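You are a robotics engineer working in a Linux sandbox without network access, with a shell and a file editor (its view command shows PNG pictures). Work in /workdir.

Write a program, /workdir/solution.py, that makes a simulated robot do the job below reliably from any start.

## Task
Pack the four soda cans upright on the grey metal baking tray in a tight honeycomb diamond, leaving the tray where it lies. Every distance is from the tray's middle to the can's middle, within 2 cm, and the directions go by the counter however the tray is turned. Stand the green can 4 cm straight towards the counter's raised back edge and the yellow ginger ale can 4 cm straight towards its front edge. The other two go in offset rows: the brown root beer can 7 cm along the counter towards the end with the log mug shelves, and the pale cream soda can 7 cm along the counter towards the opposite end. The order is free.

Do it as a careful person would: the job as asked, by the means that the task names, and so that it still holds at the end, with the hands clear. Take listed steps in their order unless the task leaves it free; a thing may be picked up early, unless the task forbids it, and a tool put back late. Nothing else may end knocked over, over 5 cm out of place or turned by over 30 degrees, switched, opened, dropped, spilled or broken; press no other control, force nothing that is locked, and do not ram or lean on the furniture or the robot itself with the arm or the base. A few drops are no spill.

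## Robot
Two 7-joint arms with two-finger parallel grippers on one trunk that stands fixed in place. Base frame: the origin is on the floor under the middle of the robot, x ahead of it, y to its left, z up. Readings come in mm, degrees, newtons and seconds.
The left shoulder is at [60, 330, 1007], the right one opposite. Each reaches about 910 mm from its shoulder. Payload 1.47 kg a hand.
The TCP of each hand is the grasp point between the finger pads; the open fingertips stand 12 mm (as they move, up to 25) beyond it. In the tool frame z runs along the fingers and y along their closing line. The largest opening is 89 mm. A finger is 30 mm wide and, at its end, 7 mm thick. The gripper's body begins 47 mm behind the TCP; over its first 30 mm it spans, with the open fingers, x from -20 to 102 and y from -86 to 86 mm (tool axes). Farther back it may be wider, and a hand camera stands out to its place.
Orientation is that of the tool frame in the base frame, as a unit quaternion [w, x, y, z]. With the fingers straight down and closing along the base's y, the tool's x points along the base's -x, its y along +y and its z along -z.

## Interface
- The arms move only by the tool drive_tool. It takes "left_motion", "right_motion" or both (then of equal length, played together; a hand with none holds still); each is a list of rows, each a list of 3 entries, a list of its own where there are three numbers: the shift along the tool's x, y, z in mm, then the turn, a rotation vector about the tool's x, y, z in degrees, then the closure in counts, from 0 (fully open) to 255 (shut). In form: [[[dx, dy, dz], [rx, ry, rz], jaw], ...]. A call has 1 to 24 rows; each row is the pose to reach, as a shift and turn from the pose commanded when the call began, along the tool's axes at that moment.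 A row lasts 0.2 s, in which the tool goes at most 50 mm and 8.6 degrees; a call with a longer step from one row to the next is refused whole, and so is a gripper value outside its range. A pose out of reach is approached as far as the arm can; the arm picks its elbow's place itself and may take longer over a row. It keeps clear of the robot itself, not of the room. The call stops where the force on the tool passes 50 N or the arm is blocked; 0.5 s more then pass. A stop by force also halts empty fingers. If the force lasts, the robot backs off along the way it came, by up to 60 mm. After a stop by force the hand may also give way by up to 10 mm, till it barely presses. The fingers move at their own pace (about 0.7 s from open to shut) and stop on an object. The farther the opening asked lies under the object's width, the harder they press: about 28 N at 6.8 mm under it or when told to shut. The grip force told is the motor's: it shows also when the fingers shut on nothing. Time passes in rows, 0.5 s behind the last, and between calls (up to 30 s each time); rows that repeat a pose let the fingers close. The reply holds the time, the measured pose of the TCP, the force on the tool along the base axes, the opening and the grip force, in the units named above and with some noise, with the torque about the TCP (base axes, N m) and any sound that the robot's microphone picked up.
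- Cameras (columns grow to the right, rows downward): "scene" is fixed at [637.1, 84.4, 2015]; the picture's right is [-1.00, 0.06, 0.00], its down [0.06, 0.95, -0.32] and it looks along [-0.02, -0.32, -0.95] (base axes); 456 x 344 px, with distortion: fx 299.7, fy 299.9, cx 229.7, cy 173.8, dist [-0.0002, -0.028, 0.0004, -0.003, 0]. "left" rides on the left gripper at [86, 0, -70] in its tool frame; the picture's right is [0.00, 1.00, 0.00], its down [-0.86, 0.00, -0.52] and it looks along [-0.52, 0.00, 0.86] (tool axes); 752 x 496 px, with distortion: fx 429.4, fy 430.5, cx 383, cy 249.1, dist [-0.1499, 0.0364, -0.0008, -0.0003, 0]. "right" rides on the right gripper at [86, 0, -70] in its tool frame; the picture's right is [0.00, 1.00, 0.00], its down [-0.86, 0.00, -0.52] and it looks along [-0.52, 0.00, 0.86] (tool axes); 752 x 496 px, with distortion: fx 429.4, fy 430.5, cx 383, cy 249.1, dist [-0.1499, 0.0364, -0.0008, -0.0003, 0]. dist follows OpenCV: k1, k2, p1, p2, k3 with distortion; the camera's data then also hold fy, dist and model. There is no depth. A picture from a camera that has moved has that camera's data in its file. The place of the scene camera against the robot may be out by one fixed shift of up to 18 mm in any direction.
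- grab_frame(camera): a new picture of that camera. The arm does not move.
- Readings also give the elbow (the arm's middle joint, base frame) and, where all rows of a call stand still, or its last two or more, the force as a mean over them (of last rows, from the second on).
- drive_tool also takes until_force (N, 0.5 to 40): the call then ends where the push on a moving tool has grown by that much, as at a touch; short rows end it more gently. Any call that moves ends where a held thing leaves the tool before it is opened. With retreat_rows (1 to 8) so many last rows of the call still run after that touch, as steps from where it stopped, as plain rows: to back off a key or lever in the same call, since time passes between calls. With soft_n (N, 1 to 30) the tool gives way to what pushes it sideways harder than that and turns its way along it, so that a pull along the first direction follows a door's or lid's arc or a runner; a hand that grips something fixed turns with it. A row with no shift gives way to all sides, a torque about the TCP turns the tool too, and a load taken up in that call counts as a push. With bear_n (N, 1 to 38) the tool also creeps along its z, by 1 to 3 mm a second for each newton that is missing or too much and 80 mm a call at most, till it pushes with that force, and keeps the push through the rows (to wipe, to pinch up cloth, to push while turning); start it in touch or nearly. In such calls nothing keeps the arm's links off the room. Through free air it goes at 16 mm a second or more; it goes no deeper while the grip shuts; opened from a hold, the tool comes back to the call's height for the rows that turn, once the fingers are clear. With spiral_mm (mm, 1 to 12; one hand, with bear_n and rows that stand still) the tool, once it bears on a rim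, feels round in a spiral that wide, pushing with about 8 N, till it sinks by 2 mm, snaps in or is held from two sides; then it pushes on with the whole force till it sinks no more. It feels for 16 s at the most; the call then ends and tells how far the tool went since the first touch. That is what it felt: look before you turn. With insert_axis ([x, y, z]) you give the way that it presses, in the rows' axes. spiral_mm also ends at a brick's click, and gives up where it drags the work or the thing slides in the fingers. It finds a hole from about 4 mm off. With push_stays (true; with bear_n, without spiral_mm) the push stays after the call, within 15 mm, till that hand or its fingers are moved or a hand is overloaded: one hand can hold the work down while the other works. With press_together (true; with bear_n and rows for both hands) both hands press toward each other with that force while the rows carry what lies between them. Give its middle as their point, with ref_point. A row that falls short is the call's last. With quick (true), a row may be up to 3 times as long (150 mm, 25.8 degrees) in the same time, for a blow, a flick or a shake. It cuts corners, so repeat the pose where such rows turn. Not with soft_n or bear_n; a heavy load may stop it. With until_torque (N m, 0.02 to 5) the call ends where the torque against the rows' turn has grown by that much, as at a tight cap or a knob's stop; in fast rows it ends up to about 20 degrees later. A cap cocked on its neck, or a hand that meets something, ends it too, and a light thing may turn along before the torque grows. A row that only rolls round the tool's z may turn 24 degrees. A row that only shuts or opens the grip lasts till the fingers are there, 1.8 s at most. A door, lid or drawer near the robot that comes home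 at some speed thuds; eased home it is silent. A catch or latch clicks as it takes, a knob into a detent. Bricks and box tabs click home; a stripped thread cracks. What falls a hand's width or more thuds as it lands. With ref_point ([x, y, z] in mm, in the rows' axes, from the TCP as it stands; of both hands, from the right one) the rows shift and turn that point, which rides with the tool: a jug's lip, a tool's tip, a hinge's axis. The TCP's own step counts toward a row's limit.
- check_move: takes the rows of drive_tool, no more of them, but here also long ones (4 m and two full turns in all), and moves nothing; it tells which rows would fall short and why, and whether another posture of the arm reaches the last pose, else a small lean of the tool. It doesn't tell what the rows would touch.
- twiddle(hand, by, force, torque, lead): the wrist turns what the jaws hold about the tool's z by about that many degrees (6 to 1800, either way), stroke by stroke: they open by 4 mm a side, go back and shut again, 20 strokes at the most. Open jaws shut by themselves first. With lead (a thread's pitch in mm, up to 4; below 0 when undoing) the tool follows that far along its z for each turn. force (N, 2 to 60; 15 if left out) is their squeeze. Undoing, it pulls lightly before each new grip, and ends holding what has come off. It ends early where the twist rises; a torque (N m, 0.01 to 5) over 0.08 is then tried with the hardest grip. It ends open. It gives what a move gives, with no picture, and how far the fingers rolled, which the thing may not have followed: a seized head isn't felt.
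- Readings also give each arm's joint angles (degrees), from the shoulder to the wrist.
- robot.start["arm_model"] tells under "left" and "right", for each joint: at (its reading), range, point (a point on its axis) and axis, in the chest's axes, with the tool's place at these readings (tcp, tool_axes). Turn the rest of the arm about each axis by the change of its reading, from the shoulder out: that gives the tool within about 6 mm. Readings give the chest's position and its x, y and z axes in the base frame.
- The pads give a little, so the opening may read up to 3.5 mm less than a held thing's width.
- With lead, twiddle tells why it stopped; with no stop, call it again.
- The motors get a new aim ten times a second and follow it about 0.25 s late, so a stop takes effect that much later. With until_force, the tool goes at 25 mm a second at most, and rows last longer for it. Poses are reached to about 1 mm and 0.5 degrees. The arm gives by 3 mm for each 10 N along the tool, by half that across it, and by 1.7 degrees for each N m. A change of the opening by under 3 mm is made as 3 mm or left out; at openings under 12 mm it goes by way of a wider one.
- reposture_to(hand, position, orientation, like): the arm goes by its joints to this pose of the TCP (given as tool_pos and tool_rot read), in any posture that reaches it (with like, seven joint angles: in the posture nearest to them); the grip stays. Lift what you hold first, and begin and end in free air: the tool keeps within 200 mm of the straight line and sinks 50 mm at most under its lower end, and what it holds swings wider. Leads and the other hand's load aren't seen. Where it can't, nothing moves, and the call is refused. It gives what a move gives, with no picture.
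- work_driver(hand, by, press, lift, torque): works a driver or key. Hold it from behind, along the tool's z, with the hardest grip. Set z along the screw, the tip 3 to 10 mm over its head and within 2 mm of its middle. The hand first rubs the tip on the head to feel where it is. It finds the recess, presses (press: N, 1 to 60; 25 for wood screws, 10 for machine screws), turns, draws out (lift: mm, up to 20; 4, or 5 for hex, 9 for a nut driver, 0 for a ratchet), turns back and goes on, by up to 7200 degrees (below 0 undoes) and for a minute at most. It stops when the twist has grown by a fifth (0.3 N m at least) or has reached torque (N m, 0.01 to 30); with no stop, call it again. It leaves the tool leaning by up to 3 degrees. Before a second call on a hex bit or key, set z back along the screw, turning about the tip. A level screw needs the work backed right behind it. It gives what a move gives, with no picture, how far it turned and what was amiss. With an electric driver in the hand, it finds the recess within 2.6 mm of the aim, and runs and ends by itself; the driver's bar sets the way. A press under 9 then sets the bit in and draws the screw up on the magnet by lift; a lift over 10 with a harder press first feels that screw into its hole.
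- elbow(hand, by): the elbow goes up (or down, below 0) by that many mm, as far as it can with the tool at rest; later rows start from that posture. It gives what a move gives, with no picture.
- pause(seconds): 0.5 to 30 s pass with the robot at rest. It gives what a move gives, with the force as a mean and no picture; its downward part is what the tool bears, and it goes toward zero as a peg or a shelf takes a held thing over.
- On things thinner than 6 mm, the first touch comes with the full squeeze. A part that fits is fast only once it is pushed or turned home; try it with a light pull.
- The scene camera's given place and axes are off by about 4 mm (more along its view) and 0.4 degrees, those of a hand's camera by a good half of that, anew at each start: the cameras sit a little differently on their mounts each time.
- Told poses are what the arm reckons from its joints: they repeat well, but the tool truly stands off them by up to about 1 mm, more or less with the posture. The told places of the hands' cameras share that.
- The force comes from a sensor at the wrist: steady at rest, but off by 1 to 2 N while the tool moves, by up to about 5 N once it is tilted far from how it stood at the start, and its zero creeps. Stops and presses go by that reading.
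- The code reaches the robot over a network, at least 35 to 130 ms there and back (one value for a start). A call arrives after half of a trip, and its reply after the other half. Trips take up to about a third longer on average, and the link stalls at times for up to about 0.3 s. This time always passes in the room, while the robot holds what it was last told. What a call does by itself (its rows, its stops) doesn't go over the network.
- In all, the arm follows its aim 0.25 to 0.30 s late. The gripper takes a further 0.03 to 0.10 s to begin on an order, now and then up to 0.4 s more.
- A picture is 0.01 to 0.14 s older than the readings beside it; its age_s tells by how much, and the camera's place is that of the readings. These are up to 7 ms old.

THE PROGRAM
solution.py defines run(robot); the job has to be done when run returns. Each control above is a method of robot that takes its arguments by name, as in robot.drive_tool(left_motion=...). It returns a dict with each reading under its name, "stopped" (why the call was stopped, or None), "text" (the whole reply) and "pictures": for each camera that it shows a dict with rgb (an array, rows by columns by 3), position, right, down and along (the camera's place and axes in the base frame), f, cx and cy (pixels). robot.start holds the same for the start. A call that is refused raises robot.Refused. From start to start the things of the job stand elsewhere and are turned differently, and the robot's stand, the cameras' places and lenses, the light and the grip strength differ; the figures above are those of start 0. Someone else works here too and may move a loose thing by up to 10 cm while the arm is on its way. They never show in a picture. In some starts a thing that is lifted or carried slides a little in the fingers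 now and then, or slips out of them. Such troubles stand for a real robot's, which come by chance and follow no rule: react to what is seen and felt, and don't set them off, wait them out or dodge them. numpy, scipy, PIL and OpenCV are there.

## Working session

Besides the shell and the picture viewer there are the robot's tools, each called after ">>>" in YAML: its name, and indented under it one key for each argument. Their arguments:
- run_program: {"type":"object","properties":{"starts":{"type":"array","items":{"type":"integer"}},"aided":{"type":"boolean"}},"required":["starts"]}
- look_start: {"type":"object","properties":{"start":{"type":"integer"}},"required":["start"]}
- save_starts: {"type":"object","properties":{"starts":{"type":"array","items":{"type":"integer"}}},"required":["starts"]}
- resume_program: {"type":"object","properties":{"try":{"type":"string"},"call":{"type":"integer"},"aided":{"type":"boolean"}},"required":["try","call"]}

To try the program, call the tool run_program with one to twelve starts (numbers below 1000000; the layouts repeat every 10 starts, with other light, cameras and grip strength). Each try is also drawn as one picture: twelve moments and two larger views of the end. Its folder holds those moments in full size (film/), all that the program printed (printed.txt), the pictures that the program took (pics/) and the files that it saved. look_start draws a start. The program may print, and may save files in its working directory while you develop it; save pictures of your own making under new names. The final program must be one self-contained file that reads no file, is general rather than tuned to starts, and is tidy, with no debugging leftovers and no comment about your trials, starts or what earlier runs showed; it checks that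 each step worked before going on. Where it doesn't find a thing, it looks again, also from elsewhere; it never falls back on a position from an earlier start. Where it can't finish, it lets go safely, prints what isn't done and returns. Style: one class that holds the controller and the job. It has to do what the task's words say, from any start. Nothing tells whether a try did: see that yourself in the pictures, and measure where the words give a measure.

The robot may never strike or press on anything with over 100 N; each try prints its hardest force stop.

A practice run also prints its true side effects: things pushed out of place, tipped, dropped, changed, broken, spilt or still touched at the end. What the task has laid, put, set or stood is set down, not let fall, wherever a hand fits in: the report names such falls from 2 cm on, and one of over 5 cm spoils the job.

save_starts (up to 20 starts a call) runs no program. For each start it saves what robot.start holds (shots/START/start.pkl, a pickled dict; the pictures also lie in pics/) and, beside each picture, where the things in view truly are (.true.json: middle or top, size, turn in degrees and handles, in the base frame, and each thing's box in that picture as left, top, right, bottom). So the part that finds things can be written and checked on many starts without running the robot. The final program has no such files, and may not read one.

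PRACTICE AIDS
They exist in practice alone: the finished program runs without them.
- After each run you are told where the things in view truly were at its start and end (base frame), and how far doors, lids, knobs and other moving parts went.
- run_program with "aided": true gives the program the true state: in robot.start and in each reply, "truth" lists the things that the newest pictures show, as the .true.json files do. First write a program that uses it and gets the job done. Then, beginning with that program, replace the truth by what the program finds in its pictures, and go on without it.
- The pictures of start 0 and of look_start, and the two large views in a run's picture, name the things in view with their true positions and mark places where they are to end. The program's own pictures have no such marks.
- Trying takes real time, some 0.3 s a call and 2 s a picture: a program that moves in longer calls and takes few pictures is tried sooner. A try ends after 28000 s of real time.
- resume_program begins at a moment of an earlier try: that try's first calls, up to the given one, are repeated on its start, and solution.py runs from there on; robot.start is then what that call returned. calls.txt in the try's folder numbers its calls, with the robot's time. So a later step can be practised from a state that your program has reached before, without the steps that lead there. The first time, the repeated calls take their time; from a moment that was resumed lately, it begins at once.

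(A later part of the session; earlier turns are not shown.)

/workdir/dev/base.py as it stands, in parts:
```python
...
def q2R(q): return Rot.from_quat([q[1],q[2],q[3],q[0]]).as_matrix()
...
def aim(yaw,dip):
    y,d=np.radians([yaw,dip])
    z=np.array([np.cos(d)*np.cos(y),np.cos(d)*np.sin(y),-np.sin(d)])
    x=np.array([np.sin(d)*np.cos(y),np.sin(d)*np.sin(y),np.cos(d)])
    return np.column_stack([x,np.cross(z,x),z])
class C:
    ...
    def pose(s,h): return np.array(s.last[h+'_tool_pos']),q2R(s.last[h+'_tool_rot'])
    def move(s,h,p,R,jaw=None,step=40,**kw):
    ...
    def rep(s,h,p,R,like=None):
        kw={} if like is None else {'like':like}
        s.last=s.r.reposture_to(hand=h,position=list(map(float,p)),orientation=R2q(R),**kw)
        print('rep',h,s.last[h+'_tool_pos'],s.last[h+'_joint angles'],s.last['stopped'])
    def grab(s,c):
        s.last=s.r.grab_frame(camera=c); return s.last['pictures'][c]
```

>>> run_program:
  starts: [1]
  aided: true

```text
start 1: the program ran to its end; ended at 20 s after 12 calls; force stops 0; side effects: none; picture: runs/003_start1/film.png
truly, at the start (base frame, mm): soda can middle [720.0, -183.0, 971.0], turned 0.0 degrees; baking sheet top [871.0, 119.0, 914.0], turned 90.0 degrees; soda can middle [720.0, 377.0, 971.0], turned 0.0 degrees; soda can middle [598.0, -209.0, 971.0], turned 8.0 degrees; soda can middle [613.0, 381.0, 971.0], turned -84.0 degrees
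truly, at the end (base frame, mm): soda can middle [720.0, -183.0, 971.0], turned 0.0 degrees; baking sheet top [871.0, 119.0, 914.0], turned 90.0 degrees; soda can middle [720.0, 377.0, 971.0], turned 0.0 degrees; soda can middle [598.0, -209.0, 971.0], turned 8.0 degrees; soda can middle [613.0, 381.0, 971.0], turned -84.0 degrees
0, 1032.0]}, {'name': 'soda can', 'centre': [613.0, 381.0, 971.0], 'size': [66.0, 66.0, 122.0], 'yaw': -84.0, 'tilt': 0, 'foot_top_z': [910.0, 1032.0]}], 'pictures': {}}
every row is in reach
rep left [450.1, 250.2, 1249.5] [-38.8, -30.9, 32.2, 98.6, 18.5, 87.7, -5.2] None
time: 3.5
left_tool_pos: [450.1, 250.2, 1249.5]
left_tool_rot: [-0.001, 0.985, -0.002, 0.174]
left_contact_force: [-0.2, -0.2, 0.0]
left_torque: [0.02, -0.02, 0.01]
left_grip_width: 88.9
left_grasp_force: 0.1
left_joint angles: [-38.8, -30.9, 32.2, 98.6, 18.5, 87.7, -5.2]
left_elbow: [-10.1, 238.0, 1281.0]
right_tool_pos: [387.0, -560.3, 1111.9]
right_tool_rot: [0.002, 0.0, 1.0, 0.0]
right_contact_force: [-0.1, 0.0, 0.2]
right_torque: [0.0, -0.01, 0.0]
right_grip_width: 88.9
right_grasp_force: 0.0
right_joint angles: [-54.9, -15.4, 16.5, 108.4, 4.5, 86.2, 140.7]
right_elbow: [55.1, -297.0, 1303.0]
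chest position: [0.1, -0.1, 1007.0]
chest axes: [[1.0, 0.0, 0.0], [0.0, 1.0, 0.0], [0.0, 0.0, 1.0]]
taken
rep right [450.2, -330.0, 1250.0] [36.1, -28.3, -22.2, 100.0, -15.3, 86.9, 12.4] None
left -> [ 560  250 1250] got [559.8, 250.3, 1250.7] [-37.3, -35.7, 36.9, 121.7, 30.1, 34.0, -11.7] None []
time: 8.4
left_tool_pos: [559.8, 250.3, 1250.7]
left_tool_rot: [0.0, 0.887, 0.001, 0.461]
left_contact_force: [0.0, -0.7, -0.7]
left_torque: [0.04, -0.06, 0.08]
left_grip_width: 88.9
left_grasp_force: 0.1
left_joint angles: [-37.3, -35.7, 36.9, 121.7, 30.1, 34.0, -11.7]
left_elbow: [-30.0, 222.4, 1269.0]
right_tool_pos: [450.0, -330.2, 1249.9]
right_tool_rot: [0.001, 0.985, 0.002, 0.173]
right_contact_force: [-0.2, 0.2, 0.0]
right_torque: [-0.04, -0.01, -0.02]
right_grip_width: 88.9
right_grasp_force: 0.1
right_joint angles: [36.0, -28.3, -22.1, 100.0, -15.3, 86.9, 12.5]
right_elbow: [-6.0, -403.2, 1287.9]
left joints allow a turn about the tool's z of: [220.0, -210.0]
chest position: [-0.0, -0.1, 1007.0]
chest axes: [[1.0, 0.0, 0.0001], [0.0, 1.0, 0.0], [-0.0001, 0.0, 1.0]]
right -> [ 560 -330 1250] got [559.6, -329.9, 1250.6] [31.6, -32.0, -24.4, 123.4, -30.3, 33.1, 21.8] None []
right -> [ 560 -330 1300] got [559.8, -330.5, 1300.1] [-94.9, -78.6, 59.1, 144.2, -4.0, -45.9, 75.3] None []
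left -> [ 560  250 1300] got [560.2, 250.2, 1299.3] [0.8, -6.7, 15.9, 139.4, 17.2, -69.4, -11.7] None []
left -> [ 500  400 1300] got [499.7, 399.3, 1300.7] [36.6, 7.7, -18.2, 118.3, 65.0, -94.4, -52.4] None []
right -> [ 500 -400 1300] got [501.2, -400.2, 1299.0] [-92.4, -97.6, 57.2, 143.0, -2.6, 1.3, 69.3] None []
```

```bash
cd /workdir; ls -R runs/003_start1; cat runs/003_start1/calls.txt | cut -c1-200; head -c 1500 runs/003_start1/printed.txt
cat dev/base.py > solution.py; cat >> solution.py <<'EOF'
def run(robot):
    c=C(robot)
    c.rep('left',[450,250,1250],aim(0,70))
    c.rep('right',[450,-330,1250],aim(0,70))
    c.move('left',[560,250,1250],aim(0,35)); c.grab('left')
    c.move('right',[560,-330,1250],aim(0,35)); c.grab('right')
    c.move('left',[560,250,1300],aim(0,0)); c.grab('left')
    c.move('left',[560,250,1400],aim(-30,-25)); c.grab('left')
    c.move('left',[560,250,1400],aim(0,-25)); c.grab('left')
    c.move('left',[500,400,1400],aim(50,-25)); c.grab('left')
    c.move('right',[560,-400,1400],aim(-40,-25)); c.grab('right')
    c.grab('scene')
EOF
```

```text
runs/003_start1:
calls.txt
film
film.png
pics
printed.txt
solution.py

runs/003_start1/film:
00_0s.png
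01_0s.png
02_7s.png
03_7s.png
04_13s.png
05_13s.png
06_20s.png
07_20s.png
08_20s.png
09_20s.png
10_20s.png
11_20s.png

runs/003_start1/pics:
000_left.json
000_left.png
000_right.json
000_right.png
000_scene.json
000_scene.png
004_left.json
004_left.png
015_scene.json
015_scene.png
1 0.1 s check_move
2 0.1 s check_move
3 3.5 s reposture_to
4 3.5 s grab_frame
5 6.8 s reposture_to
6 8.4 s drive_tool
7 10.0 s drive_tool
8 13.2 s drive_tool
9 15.4 s drive_tool
10 17.7 s drive_tool
11 20.1 s drive_tool
12 20.1 s grab_frame
{'stopped': None, 'text': "left hand would fall short: row 1 (row 1: the arm would meet the robot's body; short by 0.0 mm and 58.0 degrees; another posture of the arm reaches the last pose)", 'left hand would fall short': "row 1 (row 1: the arm would meet the robot's body; short by 0.0 mm and 58.0 degrees; another posture of the arm reaches the last pose)", 'truth': [{'name': 'soda can', 'centre': [720.0, -183.0, 971.0], 'size': [66.0, 66.0, 122.0], 'yaw': 0.0, 'tilt': 0, 'foot_top_z': [910.0, 1032.0]}, {'name': 'baking sheet', 'top': [871.0, 119.0, 914.0], 'size': [355.0, 235.0], 'yaw': 90.0}, {'name': 'soda can', 'centre': [720.0, 377.0, 971.0], 'size': [66.0, 66.0, 122.0], 'yaw': 0.0, 'tilt': 0, 'foot_top_z': [910.0, 1032.0]}, {'name': 'soda can', 'centre': [598.0, -209.0, 971.0], 'size': [66.0, 66.0, 122.0], 'yaw': 8.0, 'tilt': 0, 'foot_top_z': [910.0, 1032.0]}, {'name': 'soda can', 'centre': [613.0, 381.0, 971.0], 'size': [66.0, 66.0, 122.0], 'yaw': -84.0, 'tilt': 0, 'foot_top_z': [910.0, 1032.0]}], 'pictures': {}}
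every row is in reach
rep left [450.1, 250.2, 1249.5] [-38.8, -30.9, 32.2, 98.6, 18.5, 87.7, -5.2] None
time: 3.5
left_tool_pos: [450.1, 250.2, 1249.5]
left_tool_rot: [-0.001, 0.985, -0.002, 0.174]
left_contact_force: [-0.2, -0.2, 0.0]
left_torque: [0.02, -0.02, 0.01]
left_grip_width: 88.9
left_grasp_force: 0.1
left_joint angles: [-38.8, -30.9, 32.2, 98.6, 18.5, 87.7, -5.2]
left_elbow: [-10.1, 238.0, 1281.0]
right_tool_pos: [387.0, -560.3, 1111.9]
right_tool_r
```

>>> run_program:
  starts: [1]
  aided: true

```text
start 1: the program crashed; ended at 8 s after 4 calls; force stops 0; side effects: none; picture: runs/004_start1/film.png
truly, at the start (base frame, mm): soda can middle [720.0, -183.0, 971.0], turned 0.0 degrees; baking sheet top [871.0, 119.0, 914.0], turned 90.0 degrees; soda can middle [720.0, 377.0, 971.0], turned 0.0 degrees; soda can middle [598.0, -209.0, 971.0], turned 8.0 degrees; soda can middle [613.0, 381.0, 971.0], turned -84.0 degrees
truly, at the end (base frame, mm): soda can middle [720.0, -183.0, 971.0], turned 0.0 degrees; baking sheet top [871.0, 119.0, 914.0], turned 90.0 degrees; soda can middle [720.0, 377.0, 971.0], turned 0.0 degrees; soda can middle [598.0, -209.0, 971.0], turned 8.0 degrees; soda can middle [613.0, 381.0, 971.0], turned -84.0 degrees
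rep left [450.4, 250.2, 1249.9] [-38.8, -30.8, 32.2, 98.3, 18.4, 87.8, -5.0] None
rep right [450.3, -330.0, 1249.7] [35.9, -28.4, -22.1, 100.1, -15.4, 86.8, 12.6] None
left -> [ 560  250 1250] got [559.2, 250.0, 1251.0] [-37.1, -35.8, 36.7, 121.9, 30.2, 33.9, -11.9] None []
Traceback (most recent call last):
  File "solution.py", line 35, in run
    c.move('right',[560,-330,1250],aim(0,35)); c.grab('right')
    ~~~~~~^^^^^^^^^^^^^^^^^^^^^^^^^^^^^^^^^^^
  File "solution.py", line 17, in move
    p0,R0=s.pose(h)
          ~~~~~~^^^
  File "solution.py", line 13, in pose
    def pose(s,h): return np.array(s.last[h+'_tool_pos']),q2R(s.last[h+'_tool_rot'])
                                   ~~~~~~^^^^^^^^^^^^^^^
KeyError: 'right_tool_pos'
```

View /workdir/runs/003_start1/film.png

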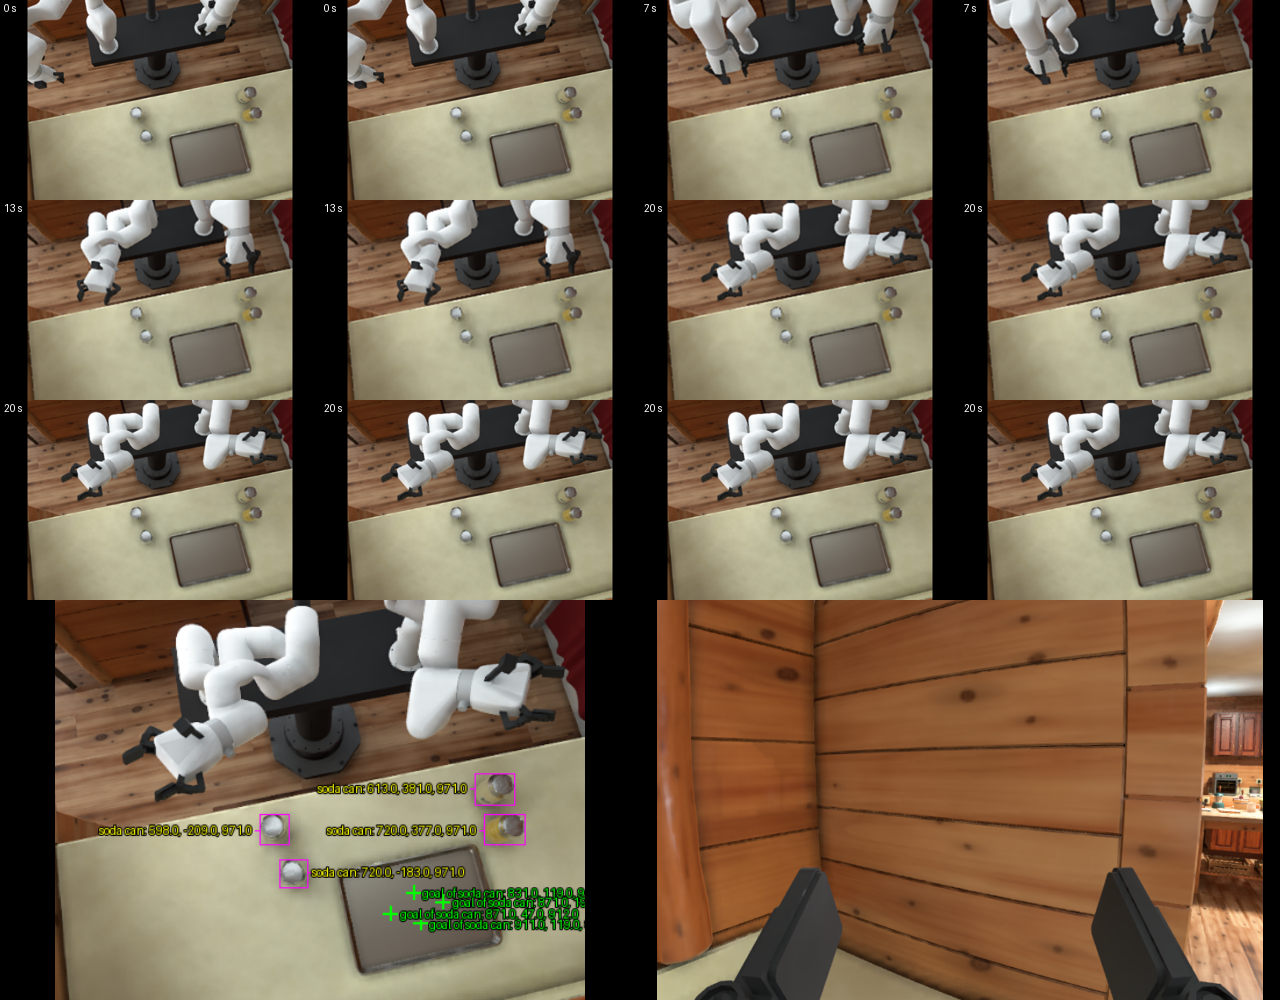

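```bash
cd /workdir; sed -i "s/s.last=s.r.grab_frame(camera=c); return s.last\['pictures'\]\[c\]/return s.r.grab_frame(camera=c)['pictures'][c]/" dev/base.py solution.py
```

```text
(no output)
```

>>> run_program:
  starts: [1]
  aided: true

```text
start 1: the program ran to its end; ended at 19 s after 17 calls; force stops 0; side effects: none; picture: runs/005_start1/film.png
truly, at the start (base frame, mm): soda can middle [720.0, -183.0, 971.0], turned 0.0 degrees; baking sheet top [871.0, 119.0, 914.0], turned 90.0 degrees; soda can middle [720.0, 377.0, 971.0], turned 0.0 degrees; soda can middle [598.0, -209.0, 971.0], turned 8.0 degrees; soda can middle [613.0, 381.0, 971.0], turned -84.0 degrees
truly, at the end (base frame, mm): soda can middle [720.0, -183.0, 971.0], turned 0.0 degrees; baking sheet top [871.0, 119.0, 914.0], turned 90.0 degrees; soda can middle [720.0, 377.0, 971.0], turned 0.0 degrees; soda can middle [598.0, -209.0, 971.0], turned 8.0 degrees; soda can middle [613.0, 381.0, 971.0], turned -84.0 degrees
rep left [450.4, 250.2, 1249.9] [-38.8, -30.8, 32.2, 98.3, 18.4, 87.8, -5.0] None
rep right [450.3, -330.0, 1249.7] [35.9, -28.4, -22.1, 100.1, -15.4, 86.8, 12.6] None
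left -> [ 560  250 1250] got [559.2, 250.0, 1251.0] [-37.1, -35.8, 36.7, 121.9, 30.2, 33.9, -11.9] None []
right -> [ 560 -330 1250] got [559.2, -330.5, 1250.9] [32.3, -32.3, -25.1, 123.4, -30.1, 33.1, 21.0] None []
left -> [ 560  250 1300] got [560.3, 250.4, 1299.9] [-7.3, -26.2, 24.7, 136.8, 38.5, -24.7, -24.7] None []
left -> [ 560  250 1400] got [559.7, 250.4, 1399.7] [59.0, -19.2, -57.1, 123.6, -40.9, -50.6, 24.1] None []
left -> [ 560  250 1400] got [560.2, 249.4, 1400.2] [39.1, -14.1, -16.2, 127.8, 23.4, -55.0, -27.9] None []
left -> [ 500  400 1400] got [499.5, 399.7, 1399.6] [30.4, -3.8, -9.2, 112.5, 59.5, -82.1, -65.0] None []
right -> [ 560 -400 1400] got [560.5, -398.8, 1401.3] [-22.6, -26.5, 21.4, 120.0, -123.1, 45.9, 126.0] None []
```

```bash
cd /workdir; cat > dev/mont.py <<'EOF'
import sys,cv2,numpy as np
def mont(ims,out,cols=3,w=None):
    if w: ims=[cv2.resize(i,(w,int(i.shape[0]*w/i.shape[1])),interpolation=cv2.INTER_AREA if w<i.shape[1] else cv2.INTER_CUBIC) for i in ims]
    H=max(i.shape[0] for i in ims);W=max(i.shape[1] for i in ims)
    rows=-(-len(ims)//cols); m=np.zeros((rows*H,cols*W,3),np.uint8)
    for k,i in enumerate(ims): m[k//cols*H:k//cols*H+i.shape[0],k%cols*W:k%cols*W+i.shape[1]]=i
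    cv2.imwrite(out,m)
if __name__=='__main__':
    ims=[]
    for f in sys.argv[4:]:
        i=cv2.imread(f); cv2.putText(i,f.split('/')[-1],(4,16),0,0.55,(0,255,255),2); ims.append(i)
    mont(ims,sys.argv[1],int(sys.argv[2]),int(sys.argv[3]))
EOF
ls runs/005_start1/pics; python3 dev/mont.py pics/a.png 3 640 $(ls runs/005_start1/pics/*t.png | grep -v /000_ | head -7)
```

```text
000_left.json
000_left.png
000_right.json
000_right.png
000_scene.json
000_scene.png
005_left.json
005_left.png
007_right.json
007_right.png
009_left.json
009_left.png
012_left.json
012_left.png
014_left.json
014_left.png
016_left.json
016_left.png
019_right.json
019_right.png
020_scene.json
020_scene.png
```

View /workdir/pics/a.png

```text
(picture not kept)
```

```bash
cd /workdir; cat dev/base.py > solution.py; cat >> solution.py <<'EOF'
def run(robot):
    c=C(robot)
    c.rep('left',[450,250,1250],aim(0,70))
    c.rep('right',[450,-330,1250],aim(0,70))
    # right hand level, pointing to +y; left camera looks down on it
    c.move('right',[560,-60,1120],aim(60,5))
    print(c.last['right_tool_pos'],c.last['right_tool_rot'])
    c.move('left',[560,-40,1290],aim(-30,50)); c.grab('left')
    c.move('right',[560,-60,1120],aim(60,5),jaw=60); c.move('right',[560,-60,1120],aim(60,5),jaw=60)
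    print(c.last['right_tool_pos'],c.last['right_tool_rot'],c.last['right_grip_width']); c.grab('left')
    R=aim(60,5)@Rot.from_euler('z',90,degrees=True).as_matrix()
    c.move('right',[560,-60,1120],R)
    print(c.last['right_tool_pos'],c.last['right_tool_rot'],c.last['right_grip_width']); c.grab('left')
    for j in (0,20,40,60,80,100,150,200,255):
        c.move('right',[560,-60,1120],R,jaw=j); print(j,c.last['right_grip_width'])
    c.grab('scene')
EOF
```

```text
(no output)
```

>>> run_program:
  starts: [1]
  aided: true

```text
start 1: the program ran to its end; ended at 30 s after 20 calls; force stops 0; side effects: none; picture: runs/006_start1/film.png
truly, at the start (base frame, mm): soda can middle [720.0, -183.0, 971.0], turned 0.0 degrees; baking sheet top [871.0, 119.0, 914.0], turned 90.0 degrees; soda can middle [720.0, 377.0, 971.0], turned 0.0 degrees; soda can middle [598.0, -209.0, 971.0], turned 8.0 degrees; soda can middle [613.0, 381.0, 971.0], turned -84.0 degrees
truly, at the end (base frame, mm): soda can middle [720.0, -183.0, 971.0], turned 0.0 degrees; baking sheet top [871.0, 119.0, 914.0], turned 90.0 degrees; soda can middle [720.0, 377.0, 971.0], turned 0.0 degrees; soda can middle [598.0, -209.0, 971.0], turned 8.0 degrees; soda can middle [613.0, 381.0, 971.0], turned -84.0 degrees; baking tray middle [871.0, 119.0, 919.0], turned 90.0 degrees
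truly, parts that move: sideboard left drawer slides from 0 (shut) to 384 (open) mm: 0 at the start, 0 to 0 on the way, 0 at the end
rep left [450.4, 250.2, 1249.9] [-38.8, -30.8, 32.2, 98.3, 18.4, 87.8, -5.0] None
rep right [450.3, -330.0, 1249.7] [35.9, -28.4, -22.1, 100.1, -15.4, 86.8, 12.6] None
right -> [ 560  -60 1120] got [560.5, -59.7, 1122.4] [113.2, -62.7, -81.5, 138.7, -17.7, -14.6, -46.0] None []
[560.5, -59.7, 1122.4] [-0.337, 0.638, 0.369, 0.586]
left -> [ 560  -40 1290] got [559.5, -39.3, 1290.2] [-21.6, 15.3, 74.3, 72.8, -28.3, 64.5, 20.6] None []
right -> [ 560  -60 1120] got [560.5, -60.8, 1118.9] [113.1, -63.1, -81.9, 138.9, -18.0, -14.7, -46.3] None []
right -> [ 560  -60 1120] got [560.8, -59.6, 1120.0] [113.2, -62.8, -81.7, 138.7, -17.5, -14.5, -45.9] None []
[560.8, -59.6, 1120.0] [-0.34, 0.64, 0.367, 0.583] 68.0
right -> [ 560  -60 1120] got [559.8, -60.3, 1119.8] [114.4, -67.5, -72.4, 138.4, 24.9, -14.8, 4.2] None []
[559.8, -60.3, 1119.8] [-0.654, 0.711, -0.191, 0.175] 68.0
right -> [ 560  -60 1120] got [559.8, -60.3, 1119.7] [114.4, -67.5, -72.4, 138.4, 24.9, -14.8, 4.2] None []
0 88.9
right -> [ 560  -60 1120] got [560.0, -59.1, 1120.8] [114.6, -67.3, -72.4, 138.2, 25.0, -14.9, 4.3] None []
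20 82.1
right -> [ 560  -60 1120] got [559.8, -60.3, 1119.9] [114.1, -66.6, -72.3, 138.2, 25.2, -14.4, 4.5] None []
40 74.9
right -> [ 560  -60 1120] got [559.8, -60.3, 1119.8] [114.4, -67.5, -72.4, 138.4, 24.9, -14.8, 4.2] None []
60 68.0
right -> [ 560  -60 1120] got [559.8, -60.3, 1119.8] [114.4, -67.5, -72.4, 138.4, 24.9, -14.8, 4.2] None []
80 60.8
right -> [ 560  -60 1120] got [559.8, -60.3, 1119.8] [114.4, -67.5, -72.4, 138.4, 24.9, -14.8, 4.2] None []
100 54.0
right -> [ 560  -60 1120] got [560.1, -59.4, 1119.8] [114.6, -67.5, -72.5, 138.3, 24.9, -15.0, 4.2] None []
150 36.9
right -> [ 560  -60 1120] got [560.0, -60.1, 1120.9] [114.4, -67.3, -72.3, 138.3, 25.0, -14.7, 4.3] None []
200 18.6
right -> [ 560  -60 1120] got [559.8, -60.0, 1119.9] [114.4, -67.5, -72.4, 138.3, 24.9, -14.8, 4.2] None []
255 0.0
```

```bash
cd /workdir; cat > dev/cam.py <<'EOF'
import numpy as np, cv2, json
def load(path):
    d=json.load(open(path[:-4]+'.json')); d['rgb']=cv2.imread(path)[...,::-1].copy()
    for k in ('position','right','down','along','dist'): d[k]=np.array(d[k],float)
    return d
def proj(c,P):
    P=np.asarray(P,float); d=P-c['position']
    z=d@c['along']; x=d@c['right']/z; y=d@c['down']/z
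    k1,k2,p1,p2,k3=c['dist']; r=x*x+y*y; g=1+k1*r+k2*r*r+k3*r**3
    return np.stack([c['f']*(x*g+2*p1*x*y+p2*(r+2*x*x))+c['cx'],c['fy']*(y*g+p1*(r+2*y*y)+2*p2*x*y)+c['cy']],-1)
def ortho(c,o,u,v,us,vs):
    U,V=np.meshgrid(us,vs); P=o+U[...,None]*u+V[...,None]*v
    px=proj(c,P).astype(np.float32)
    return cv2.remap(c['rgb'],px[...,0],px[...,1],cv2.INTER_CUBIC)
EOF
ls runs/006_start1/pics/*.png; python3 - <<'EOF'
import sys; sys.path.insert(0,'dev')
from cam import *; from base import *; from mont import mont
import glob
fs=sorted(glob.glob('runs/006_start1/pics/*left.png'))[1:]
poses=[([560.5, -59.7, 1122.4],[-0.337, 0.638, 0.369, 0.586],1),([560.8, -59.6, 1120.0],[-0.34, 0.64, 0.367, 0.583],1),([559.8, -60.3, 1119.8],[-0.654, 0.711, -0.191, 0.175],0)]
ims=[]
for f,(p,q,ax) in zip(fs,poses):
    c=load(f);R=q2R(q)
    S=3;us=np.arange(-110,110,1/S);vs=np.arange(40,-170,-1/S)
    im=ortho(c,np.array(p),R[:,ax],R[:,2],us,vs)
    im=np.ascontiguousarray((255*(im/255.)**0.6).astype(np.uint8)[...,::-1])
    for u in range(-100,101,20): cv2.line(im,((u+110)*S,0),((u+110)*S,999),(0,255,0),1); cv2.putText(im,str(u),((u+110)*S,12),0,.4,(0,0,255))
    for v in range(-160,41,20): cv2.line(im,(0,(40-v)*S),(999,(40-v)*S),(0,255,0),1); cv2.putText(im,str(v),(0,(40-v)*S),0,.4,(0,0,255))
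    ims.append(im); print(R.T@(c['position']-p))
mont(ims,'pics/a.png',3)
EOF
```

```text
runs/006_start1/pics/000_left.png
runs/006_start1/pics/000_right.png
runs/006_start1/pics/000_scene.png
runs/006_start1/pics/007_left.png
runs/006_start1/pics/010_left.png
runs/006_start1/pics/013_left.png
runs/006_start1/pics/024_scene.png
[277.71083716   9.92655149  -5.79780137]
[280.24444387   7.02686336  -7.00034808]
[   9.28433167 -280.52063652   -4.44000798]
```

View /workdir/pics/a.png

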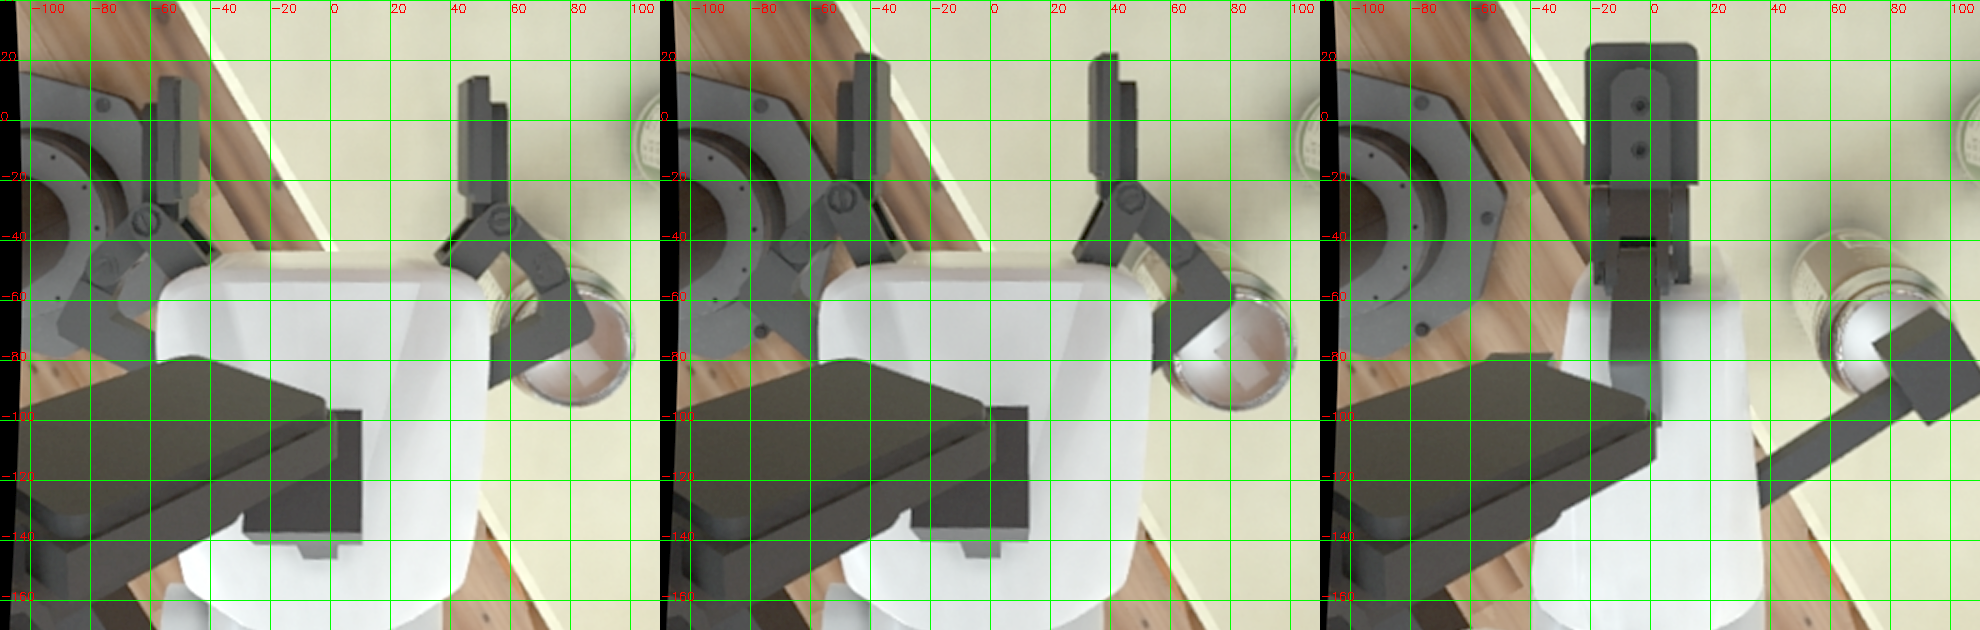

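```bash
cd /workdir; python3 - <<'EOF'
import sys; sys.path.insert(0,'dev')
from cam import *; from mont import mont
import pickle
ims=[]
for i in [0,1,2,3,4,5,6,7,8,9,14,15]:
    c=pickle.load(open(f'shots/{i}/start.pkl','rb'))['pictures']['scene']
    S=3;us=np.arange(900,-950,-S);vs=np.arange(1300,400,-S)
    im=np.ascontiguousarray(ortho(c,np.array([0,0,910.]),np.array([0,1.,0]),np.array([1.,0,0]),us,vs)[...,::-1])
    for u in range(-800,801,200): cv2.line(im,((900-u)//S,0),((900-u)//S,10),(0,255,0),1); cv2.putText(im,str(u),((900-u)//S,22),0,.4,(0,255,0))
    for v in range(500,1201,100): cv2.line(im,(0,(1300-v)//S),(150,(1300-v)//S),(0,0,255),1); cv2.putText(im,str(v),(0,(1300-v)//S),0,.4,(0,255,0))
    cv2.putText(im,str(i),(580,290),0,.7,(0,255,255),2)
    ims.append(im)
mont(ims,'pics/a.png',3)
EOF
```

```text
(no output)
```

View /workdir/pics/a.png

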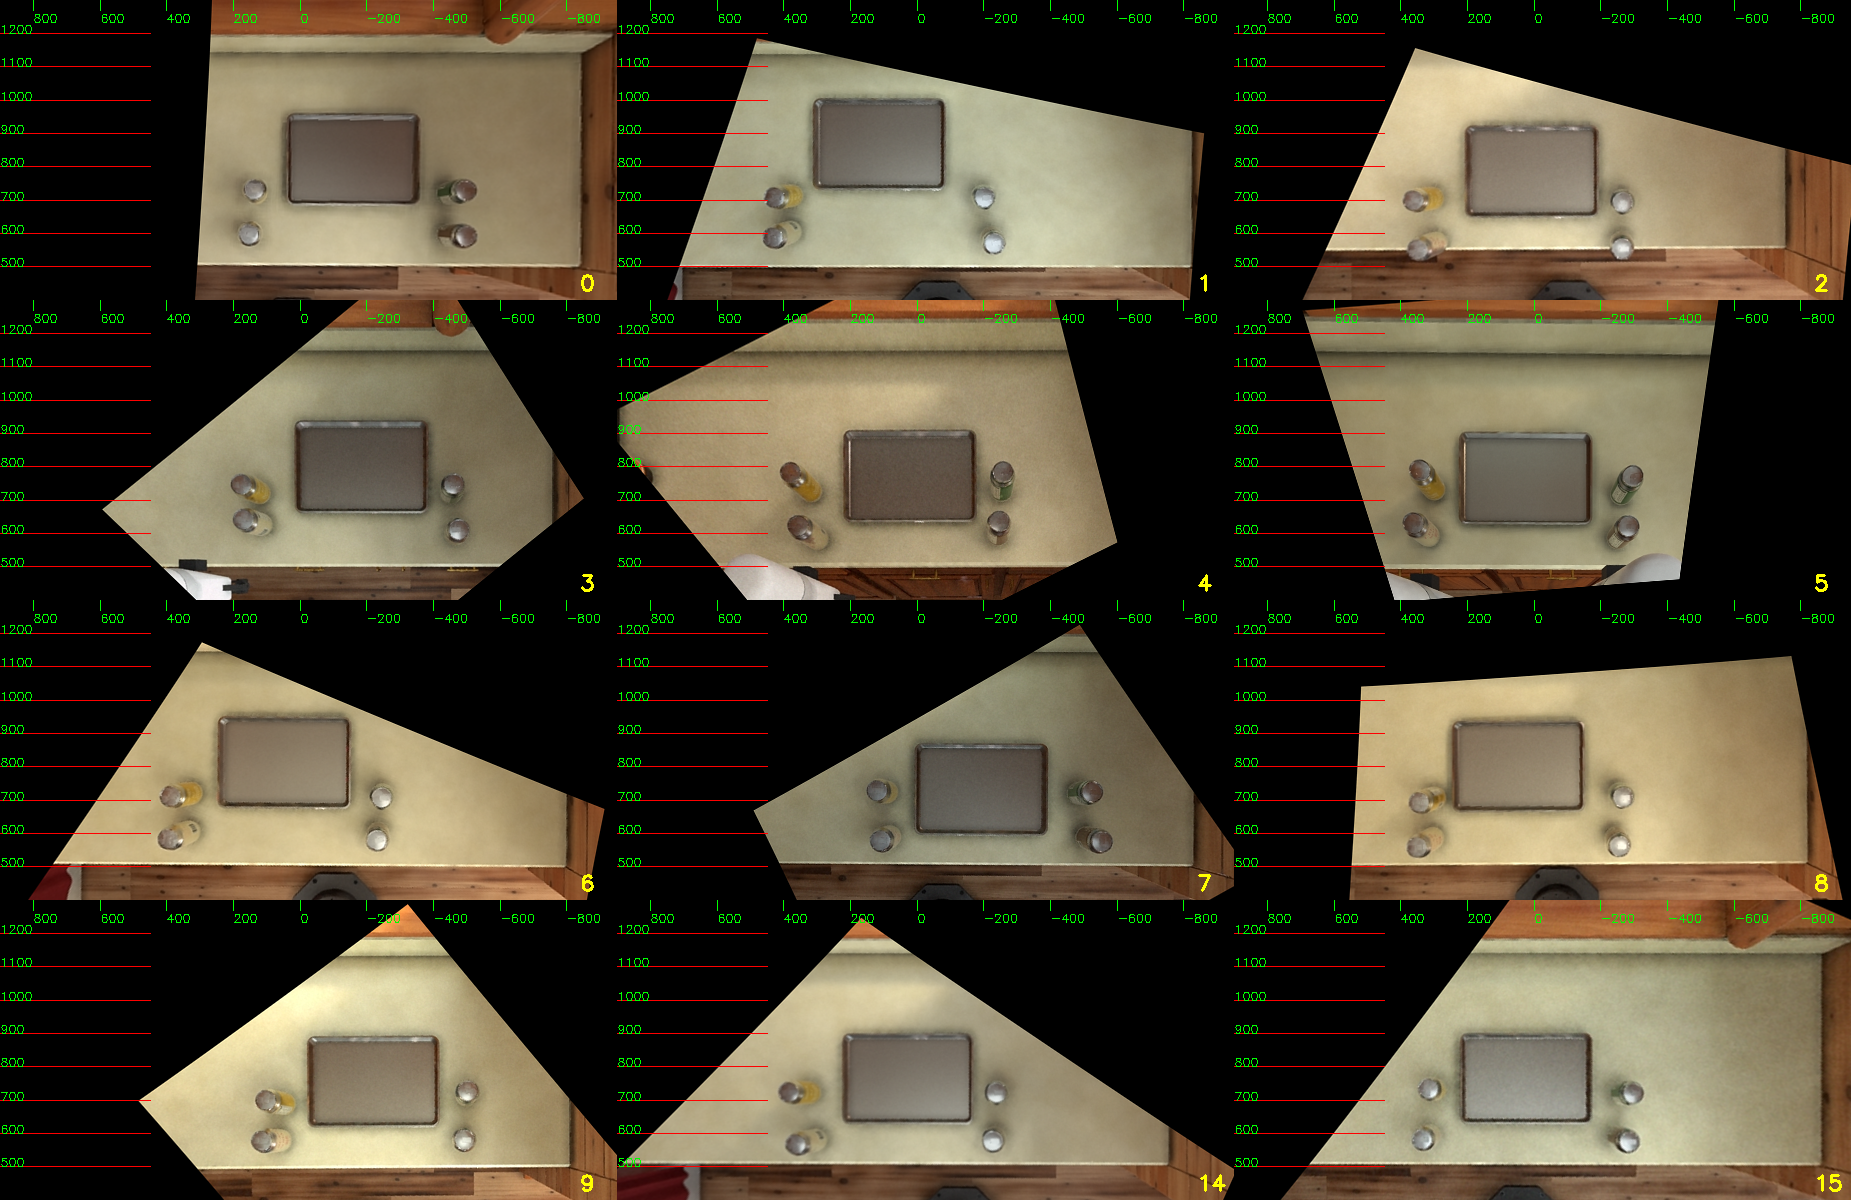

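```bash
cd /workdir; cat dev/base.py > solution.py; cat >> solution.py <<'EOF'
def slack(h,p,R):
    S=np.array([60,330 if h=='left' else -330,1007.]); z=R[:,2]
    v=p-247*z-S; a=v@z; b=np.linalg.norm(v-a*z)
    return 648.9-np.hypot(a,b-76), 648.9-np.linalg.norm(v-76*R[:,0])
def run(robot):
    c=C(robot)
    for h,s in (('left',1),('right',-1)):
        c.rep(h,[380,380*s,1330],aim(-30*s,28),like=[30,-30,0,100,0,40,0])
    for h in ('left','right','scene'): c.grab(h)
    h='left'; S=np.array([60,330.])
    p0,R0=c.pose(h)
    for dip in (55,45,35,25):
      for bear,dy in ((-20,0),(-20,-30),(-20,30),(-40,0),(-20,-55),(-20,55)):
        out=[]
        for want in (25,12,4):
            R=aim(bear+dy,dip); u=np.array([np.cos(np.radians(bear)),np.sin(np.radians(bear))])
            for r in np.arange(950,500,-1.):
                p=np.array([*(S+r*u),1030.])
                if slack(h,p,R)[0]>=want: break
            rows=[]
            for q in (p-np.array([*(60*u),-80]),p):
                rows.append([(R0.T@(q-p0)).tolist(),np.degrees(Rot.from_matrix(R0.T@R).as_rotvec()).tolist(),0])
            t=robot.check_move(left_motion=rows)['text']
            out.append((r,round(slack(h,p,R)[1]),'ok' if 'every' in t else t[28:150]))
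        print(dip,bear,dy,out)
    for dip,yaw,p in ((35,-14,[900,120,1080]),(45,-30,[700,-100,1100]),(45,20,[700,100,1100]),(50,0,[590,330,1100]),(50,-50,[590,330,1100]),(40,-45,[590,-240,1100])):
        c.move(h,p,aim(yaw,dip)); print(c.last['left_elbow'],slack(h,np.array(p),aim(yaw,dip))); c.grab('scene')
EOF
```

```text
(no output)
```

>>> run_program:
  starts: [1]
  aided: true

```text
start 1: the program ran to its end; ended at 31 s after 89 calls; force stops 0; side effects: none; picture: runs/007_start1/film.png
truly, at the start (base frame, mm): soda can middle [720.0, -183.0, 971.0], turned 0.0 degrees; baking sheet top [871.0, 119.0, 914.0], turned 90.0 degrees; soda can middle [720.0, 377.0, 971.0], turned 0.0 degrees; soda can middle [598.0, -209.0, 971.0], turned 8.0 degrees; soda can middle [613.0, 381.0, 971.0], turned -84.0 degrees
truly, at the end (base frame, mm): soda can middle [720.0, -183.0, 971.0], turned 0.0 degrees; baking sheet top [871.0, 119.0, 914.0], turned 90.0 degrees; soda can middle [720.0, 377.0, 971.0], turned 0.0 degrees; soda can middle [598.0, -209.0, 971.0], turned 8.0 degrees; soda can middle [613.0, 381.0, 971.0], turned -84.0 degrees; sideboard left drawer middle [717.0, -42.0, 742.0], slid to 0.0 (shut 0.0, open 384.0)
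truly, parts that move: sideboard left drawer slides from 0 (shut) to 384 (open) mm: 0 at the start, 0 to 0 on the way, 0 at the end; coffee cabinet right drawer slides from 0 (shut) to 384 (open) mm: 0 at the start, 0 to 0 on the way, 0 at the end
np.float64(755.0), -18, 'ok'), (np.float64(769.0), -31, 'ok'), (np.float64(778.0), -40, 'ok')]
35 -20 0 [(np.float64(861.0), 25, 'ok'), (np.float64(874.0), 13, 'ok'), (np.float64(882.0), 5, 'ok')]
35 -20 -30 [(np.float64(836.0), 6, 'ok'), (np.float64(850.0), -8, 'ok'), (np.float64(858.0), -16, 'ok')]
35 -20 30 [(np.float64(836.0), 6, 'ok'), (np.float64(850.0), -8, 'ok'), (np.float64(858.0), -16, 'ok')]
35 -40 0 [(np.float64(861.0), 25, 'ok'), (np.float64(874.0), 13, 'ok'), (np.float64(882.0), 5, 'ok')]
35 -20 -55 [(np.float64(774.0), -23, 'ok'), (np.float64(788.0), -36, 'ok'), (np.float64(796.0), -44, 'ok')]
35 -20 55 [(np.float64(774.0), -23, 'ok'), (np.float64(788.0), -36, 'ok'), (np.float64(796.0), -44, 'ok')]
25 -20 0 [(np.float64(877.0), 25, 'ok'), (np.float64(890.0), 12, 'ok'), (np.float64(898.0), 4, 'ok')]
25 -20 -30 [(np.float64(855.0), 0, 'ok'), (np.float64(868.0), -13, 'ok'), (np.float64(876.0), -20, 'ok')]
25 -20 30 [(np.float64(855.0), 0, 'ok'), (np.float64(868.0), -13, 'ok'), (np.float64(876.0), -20, 'ok')]
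25 -40 0 [(np.float64(877.0), 25, 'ok'), (np.float64(890.0), 12, 'ok'), (np.float64(898.0), 4, 'ok')]
25 -20 -55 [(np.float64(789.0), -29, 'ok'), (np.float64(803.0), -42, 'ok'), (np.float64(811.0), -50, 'ok')]
25 -20 55 [(np.float64(789.0), -29, 'ok'), (np.float64(803.0), -42, 'ok'), (np.float64(811.0), -50, 'ok')]
left -> [ 900  120 1080] got [900.7, 119.3, 1085.3] [14.7, 55.4, -1.6, 42.1, 2.2, 27.1, -1.0] None []
[322.0, 262.0, 1130.0] (np.float64(10.508101728873612), np.float64(10.508069637601125))
left -> [ 700 -100 1100] got [701.4, -98.6, 1096.9] [35.3, 30.2, -1.5, 75.0, -5.0, 30.1, 7.6] None []
[217.9, 220.0, 1234.0] (np.float64(65.21052221383843), np.float64(64.9180502538195))
left -> [ 700  100 1100] got [699.9, 99.1, 1098.6] [51.8, 19.7, -29.4, 88.5, -30.8, 45.2, 63.3] None []
[167.8, 234.9, 1267.3] (np.float64(106.43411113501793), np.float64(81.76514803496525))
left -> [ 590  330 1100] got [590.3, 330.3, 1100.9] [46.0, -22.3, -42.1, 127.9, -30.2, 31.1, 21.3] None []
[33.1, 409.0, 1293.0] (np.float64(258.4720606188018), np.float64(258.4720606188018))
left -> [ 590  330 1100] got [589.9, 330.5, 1099.4] [80.8, -43.5, -72.1, 114.4, -17.2, 50.7, -39.4] None []
[78.8, 525.0, 1230.8] (np.float64(196.45957939468394), np.float64(164.54951243723377))
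left -> [ 590 -240 1100] got [589.5, -240.3, 1101.6] [73.1, 34.3, -34.8, 77.1, 31.7, 25.1, -15.6] None []
[146.9, 146.1, 1225.1] (np.float64(74.88972327425427), np.float64(74.79707135962326))
```

```bash
cd /workdir; grep -c ok runs/007_start1/printed.txt; grep -i "short" runs/007_start1/printed.txt | cut -c1-250| head; head -2 runs/007_start1/printed.txt; F=($(ls runs/007_start1/pics/*.png | grep -v /000_)); python3 dev/mont.py pics/a.png 3 620 ${F[@]}
```

```text
24
rep left [379.8, 380.3, 1330.2] [-11.3, -49.6, -14.5, 121.2, 38.5, 69.4, -55.8] None
rep right [379.7, -380.1, 1330.2] [-42.0, -45.6, -3.2, 119.0, 56.6, 85.2, -68.3] None
```

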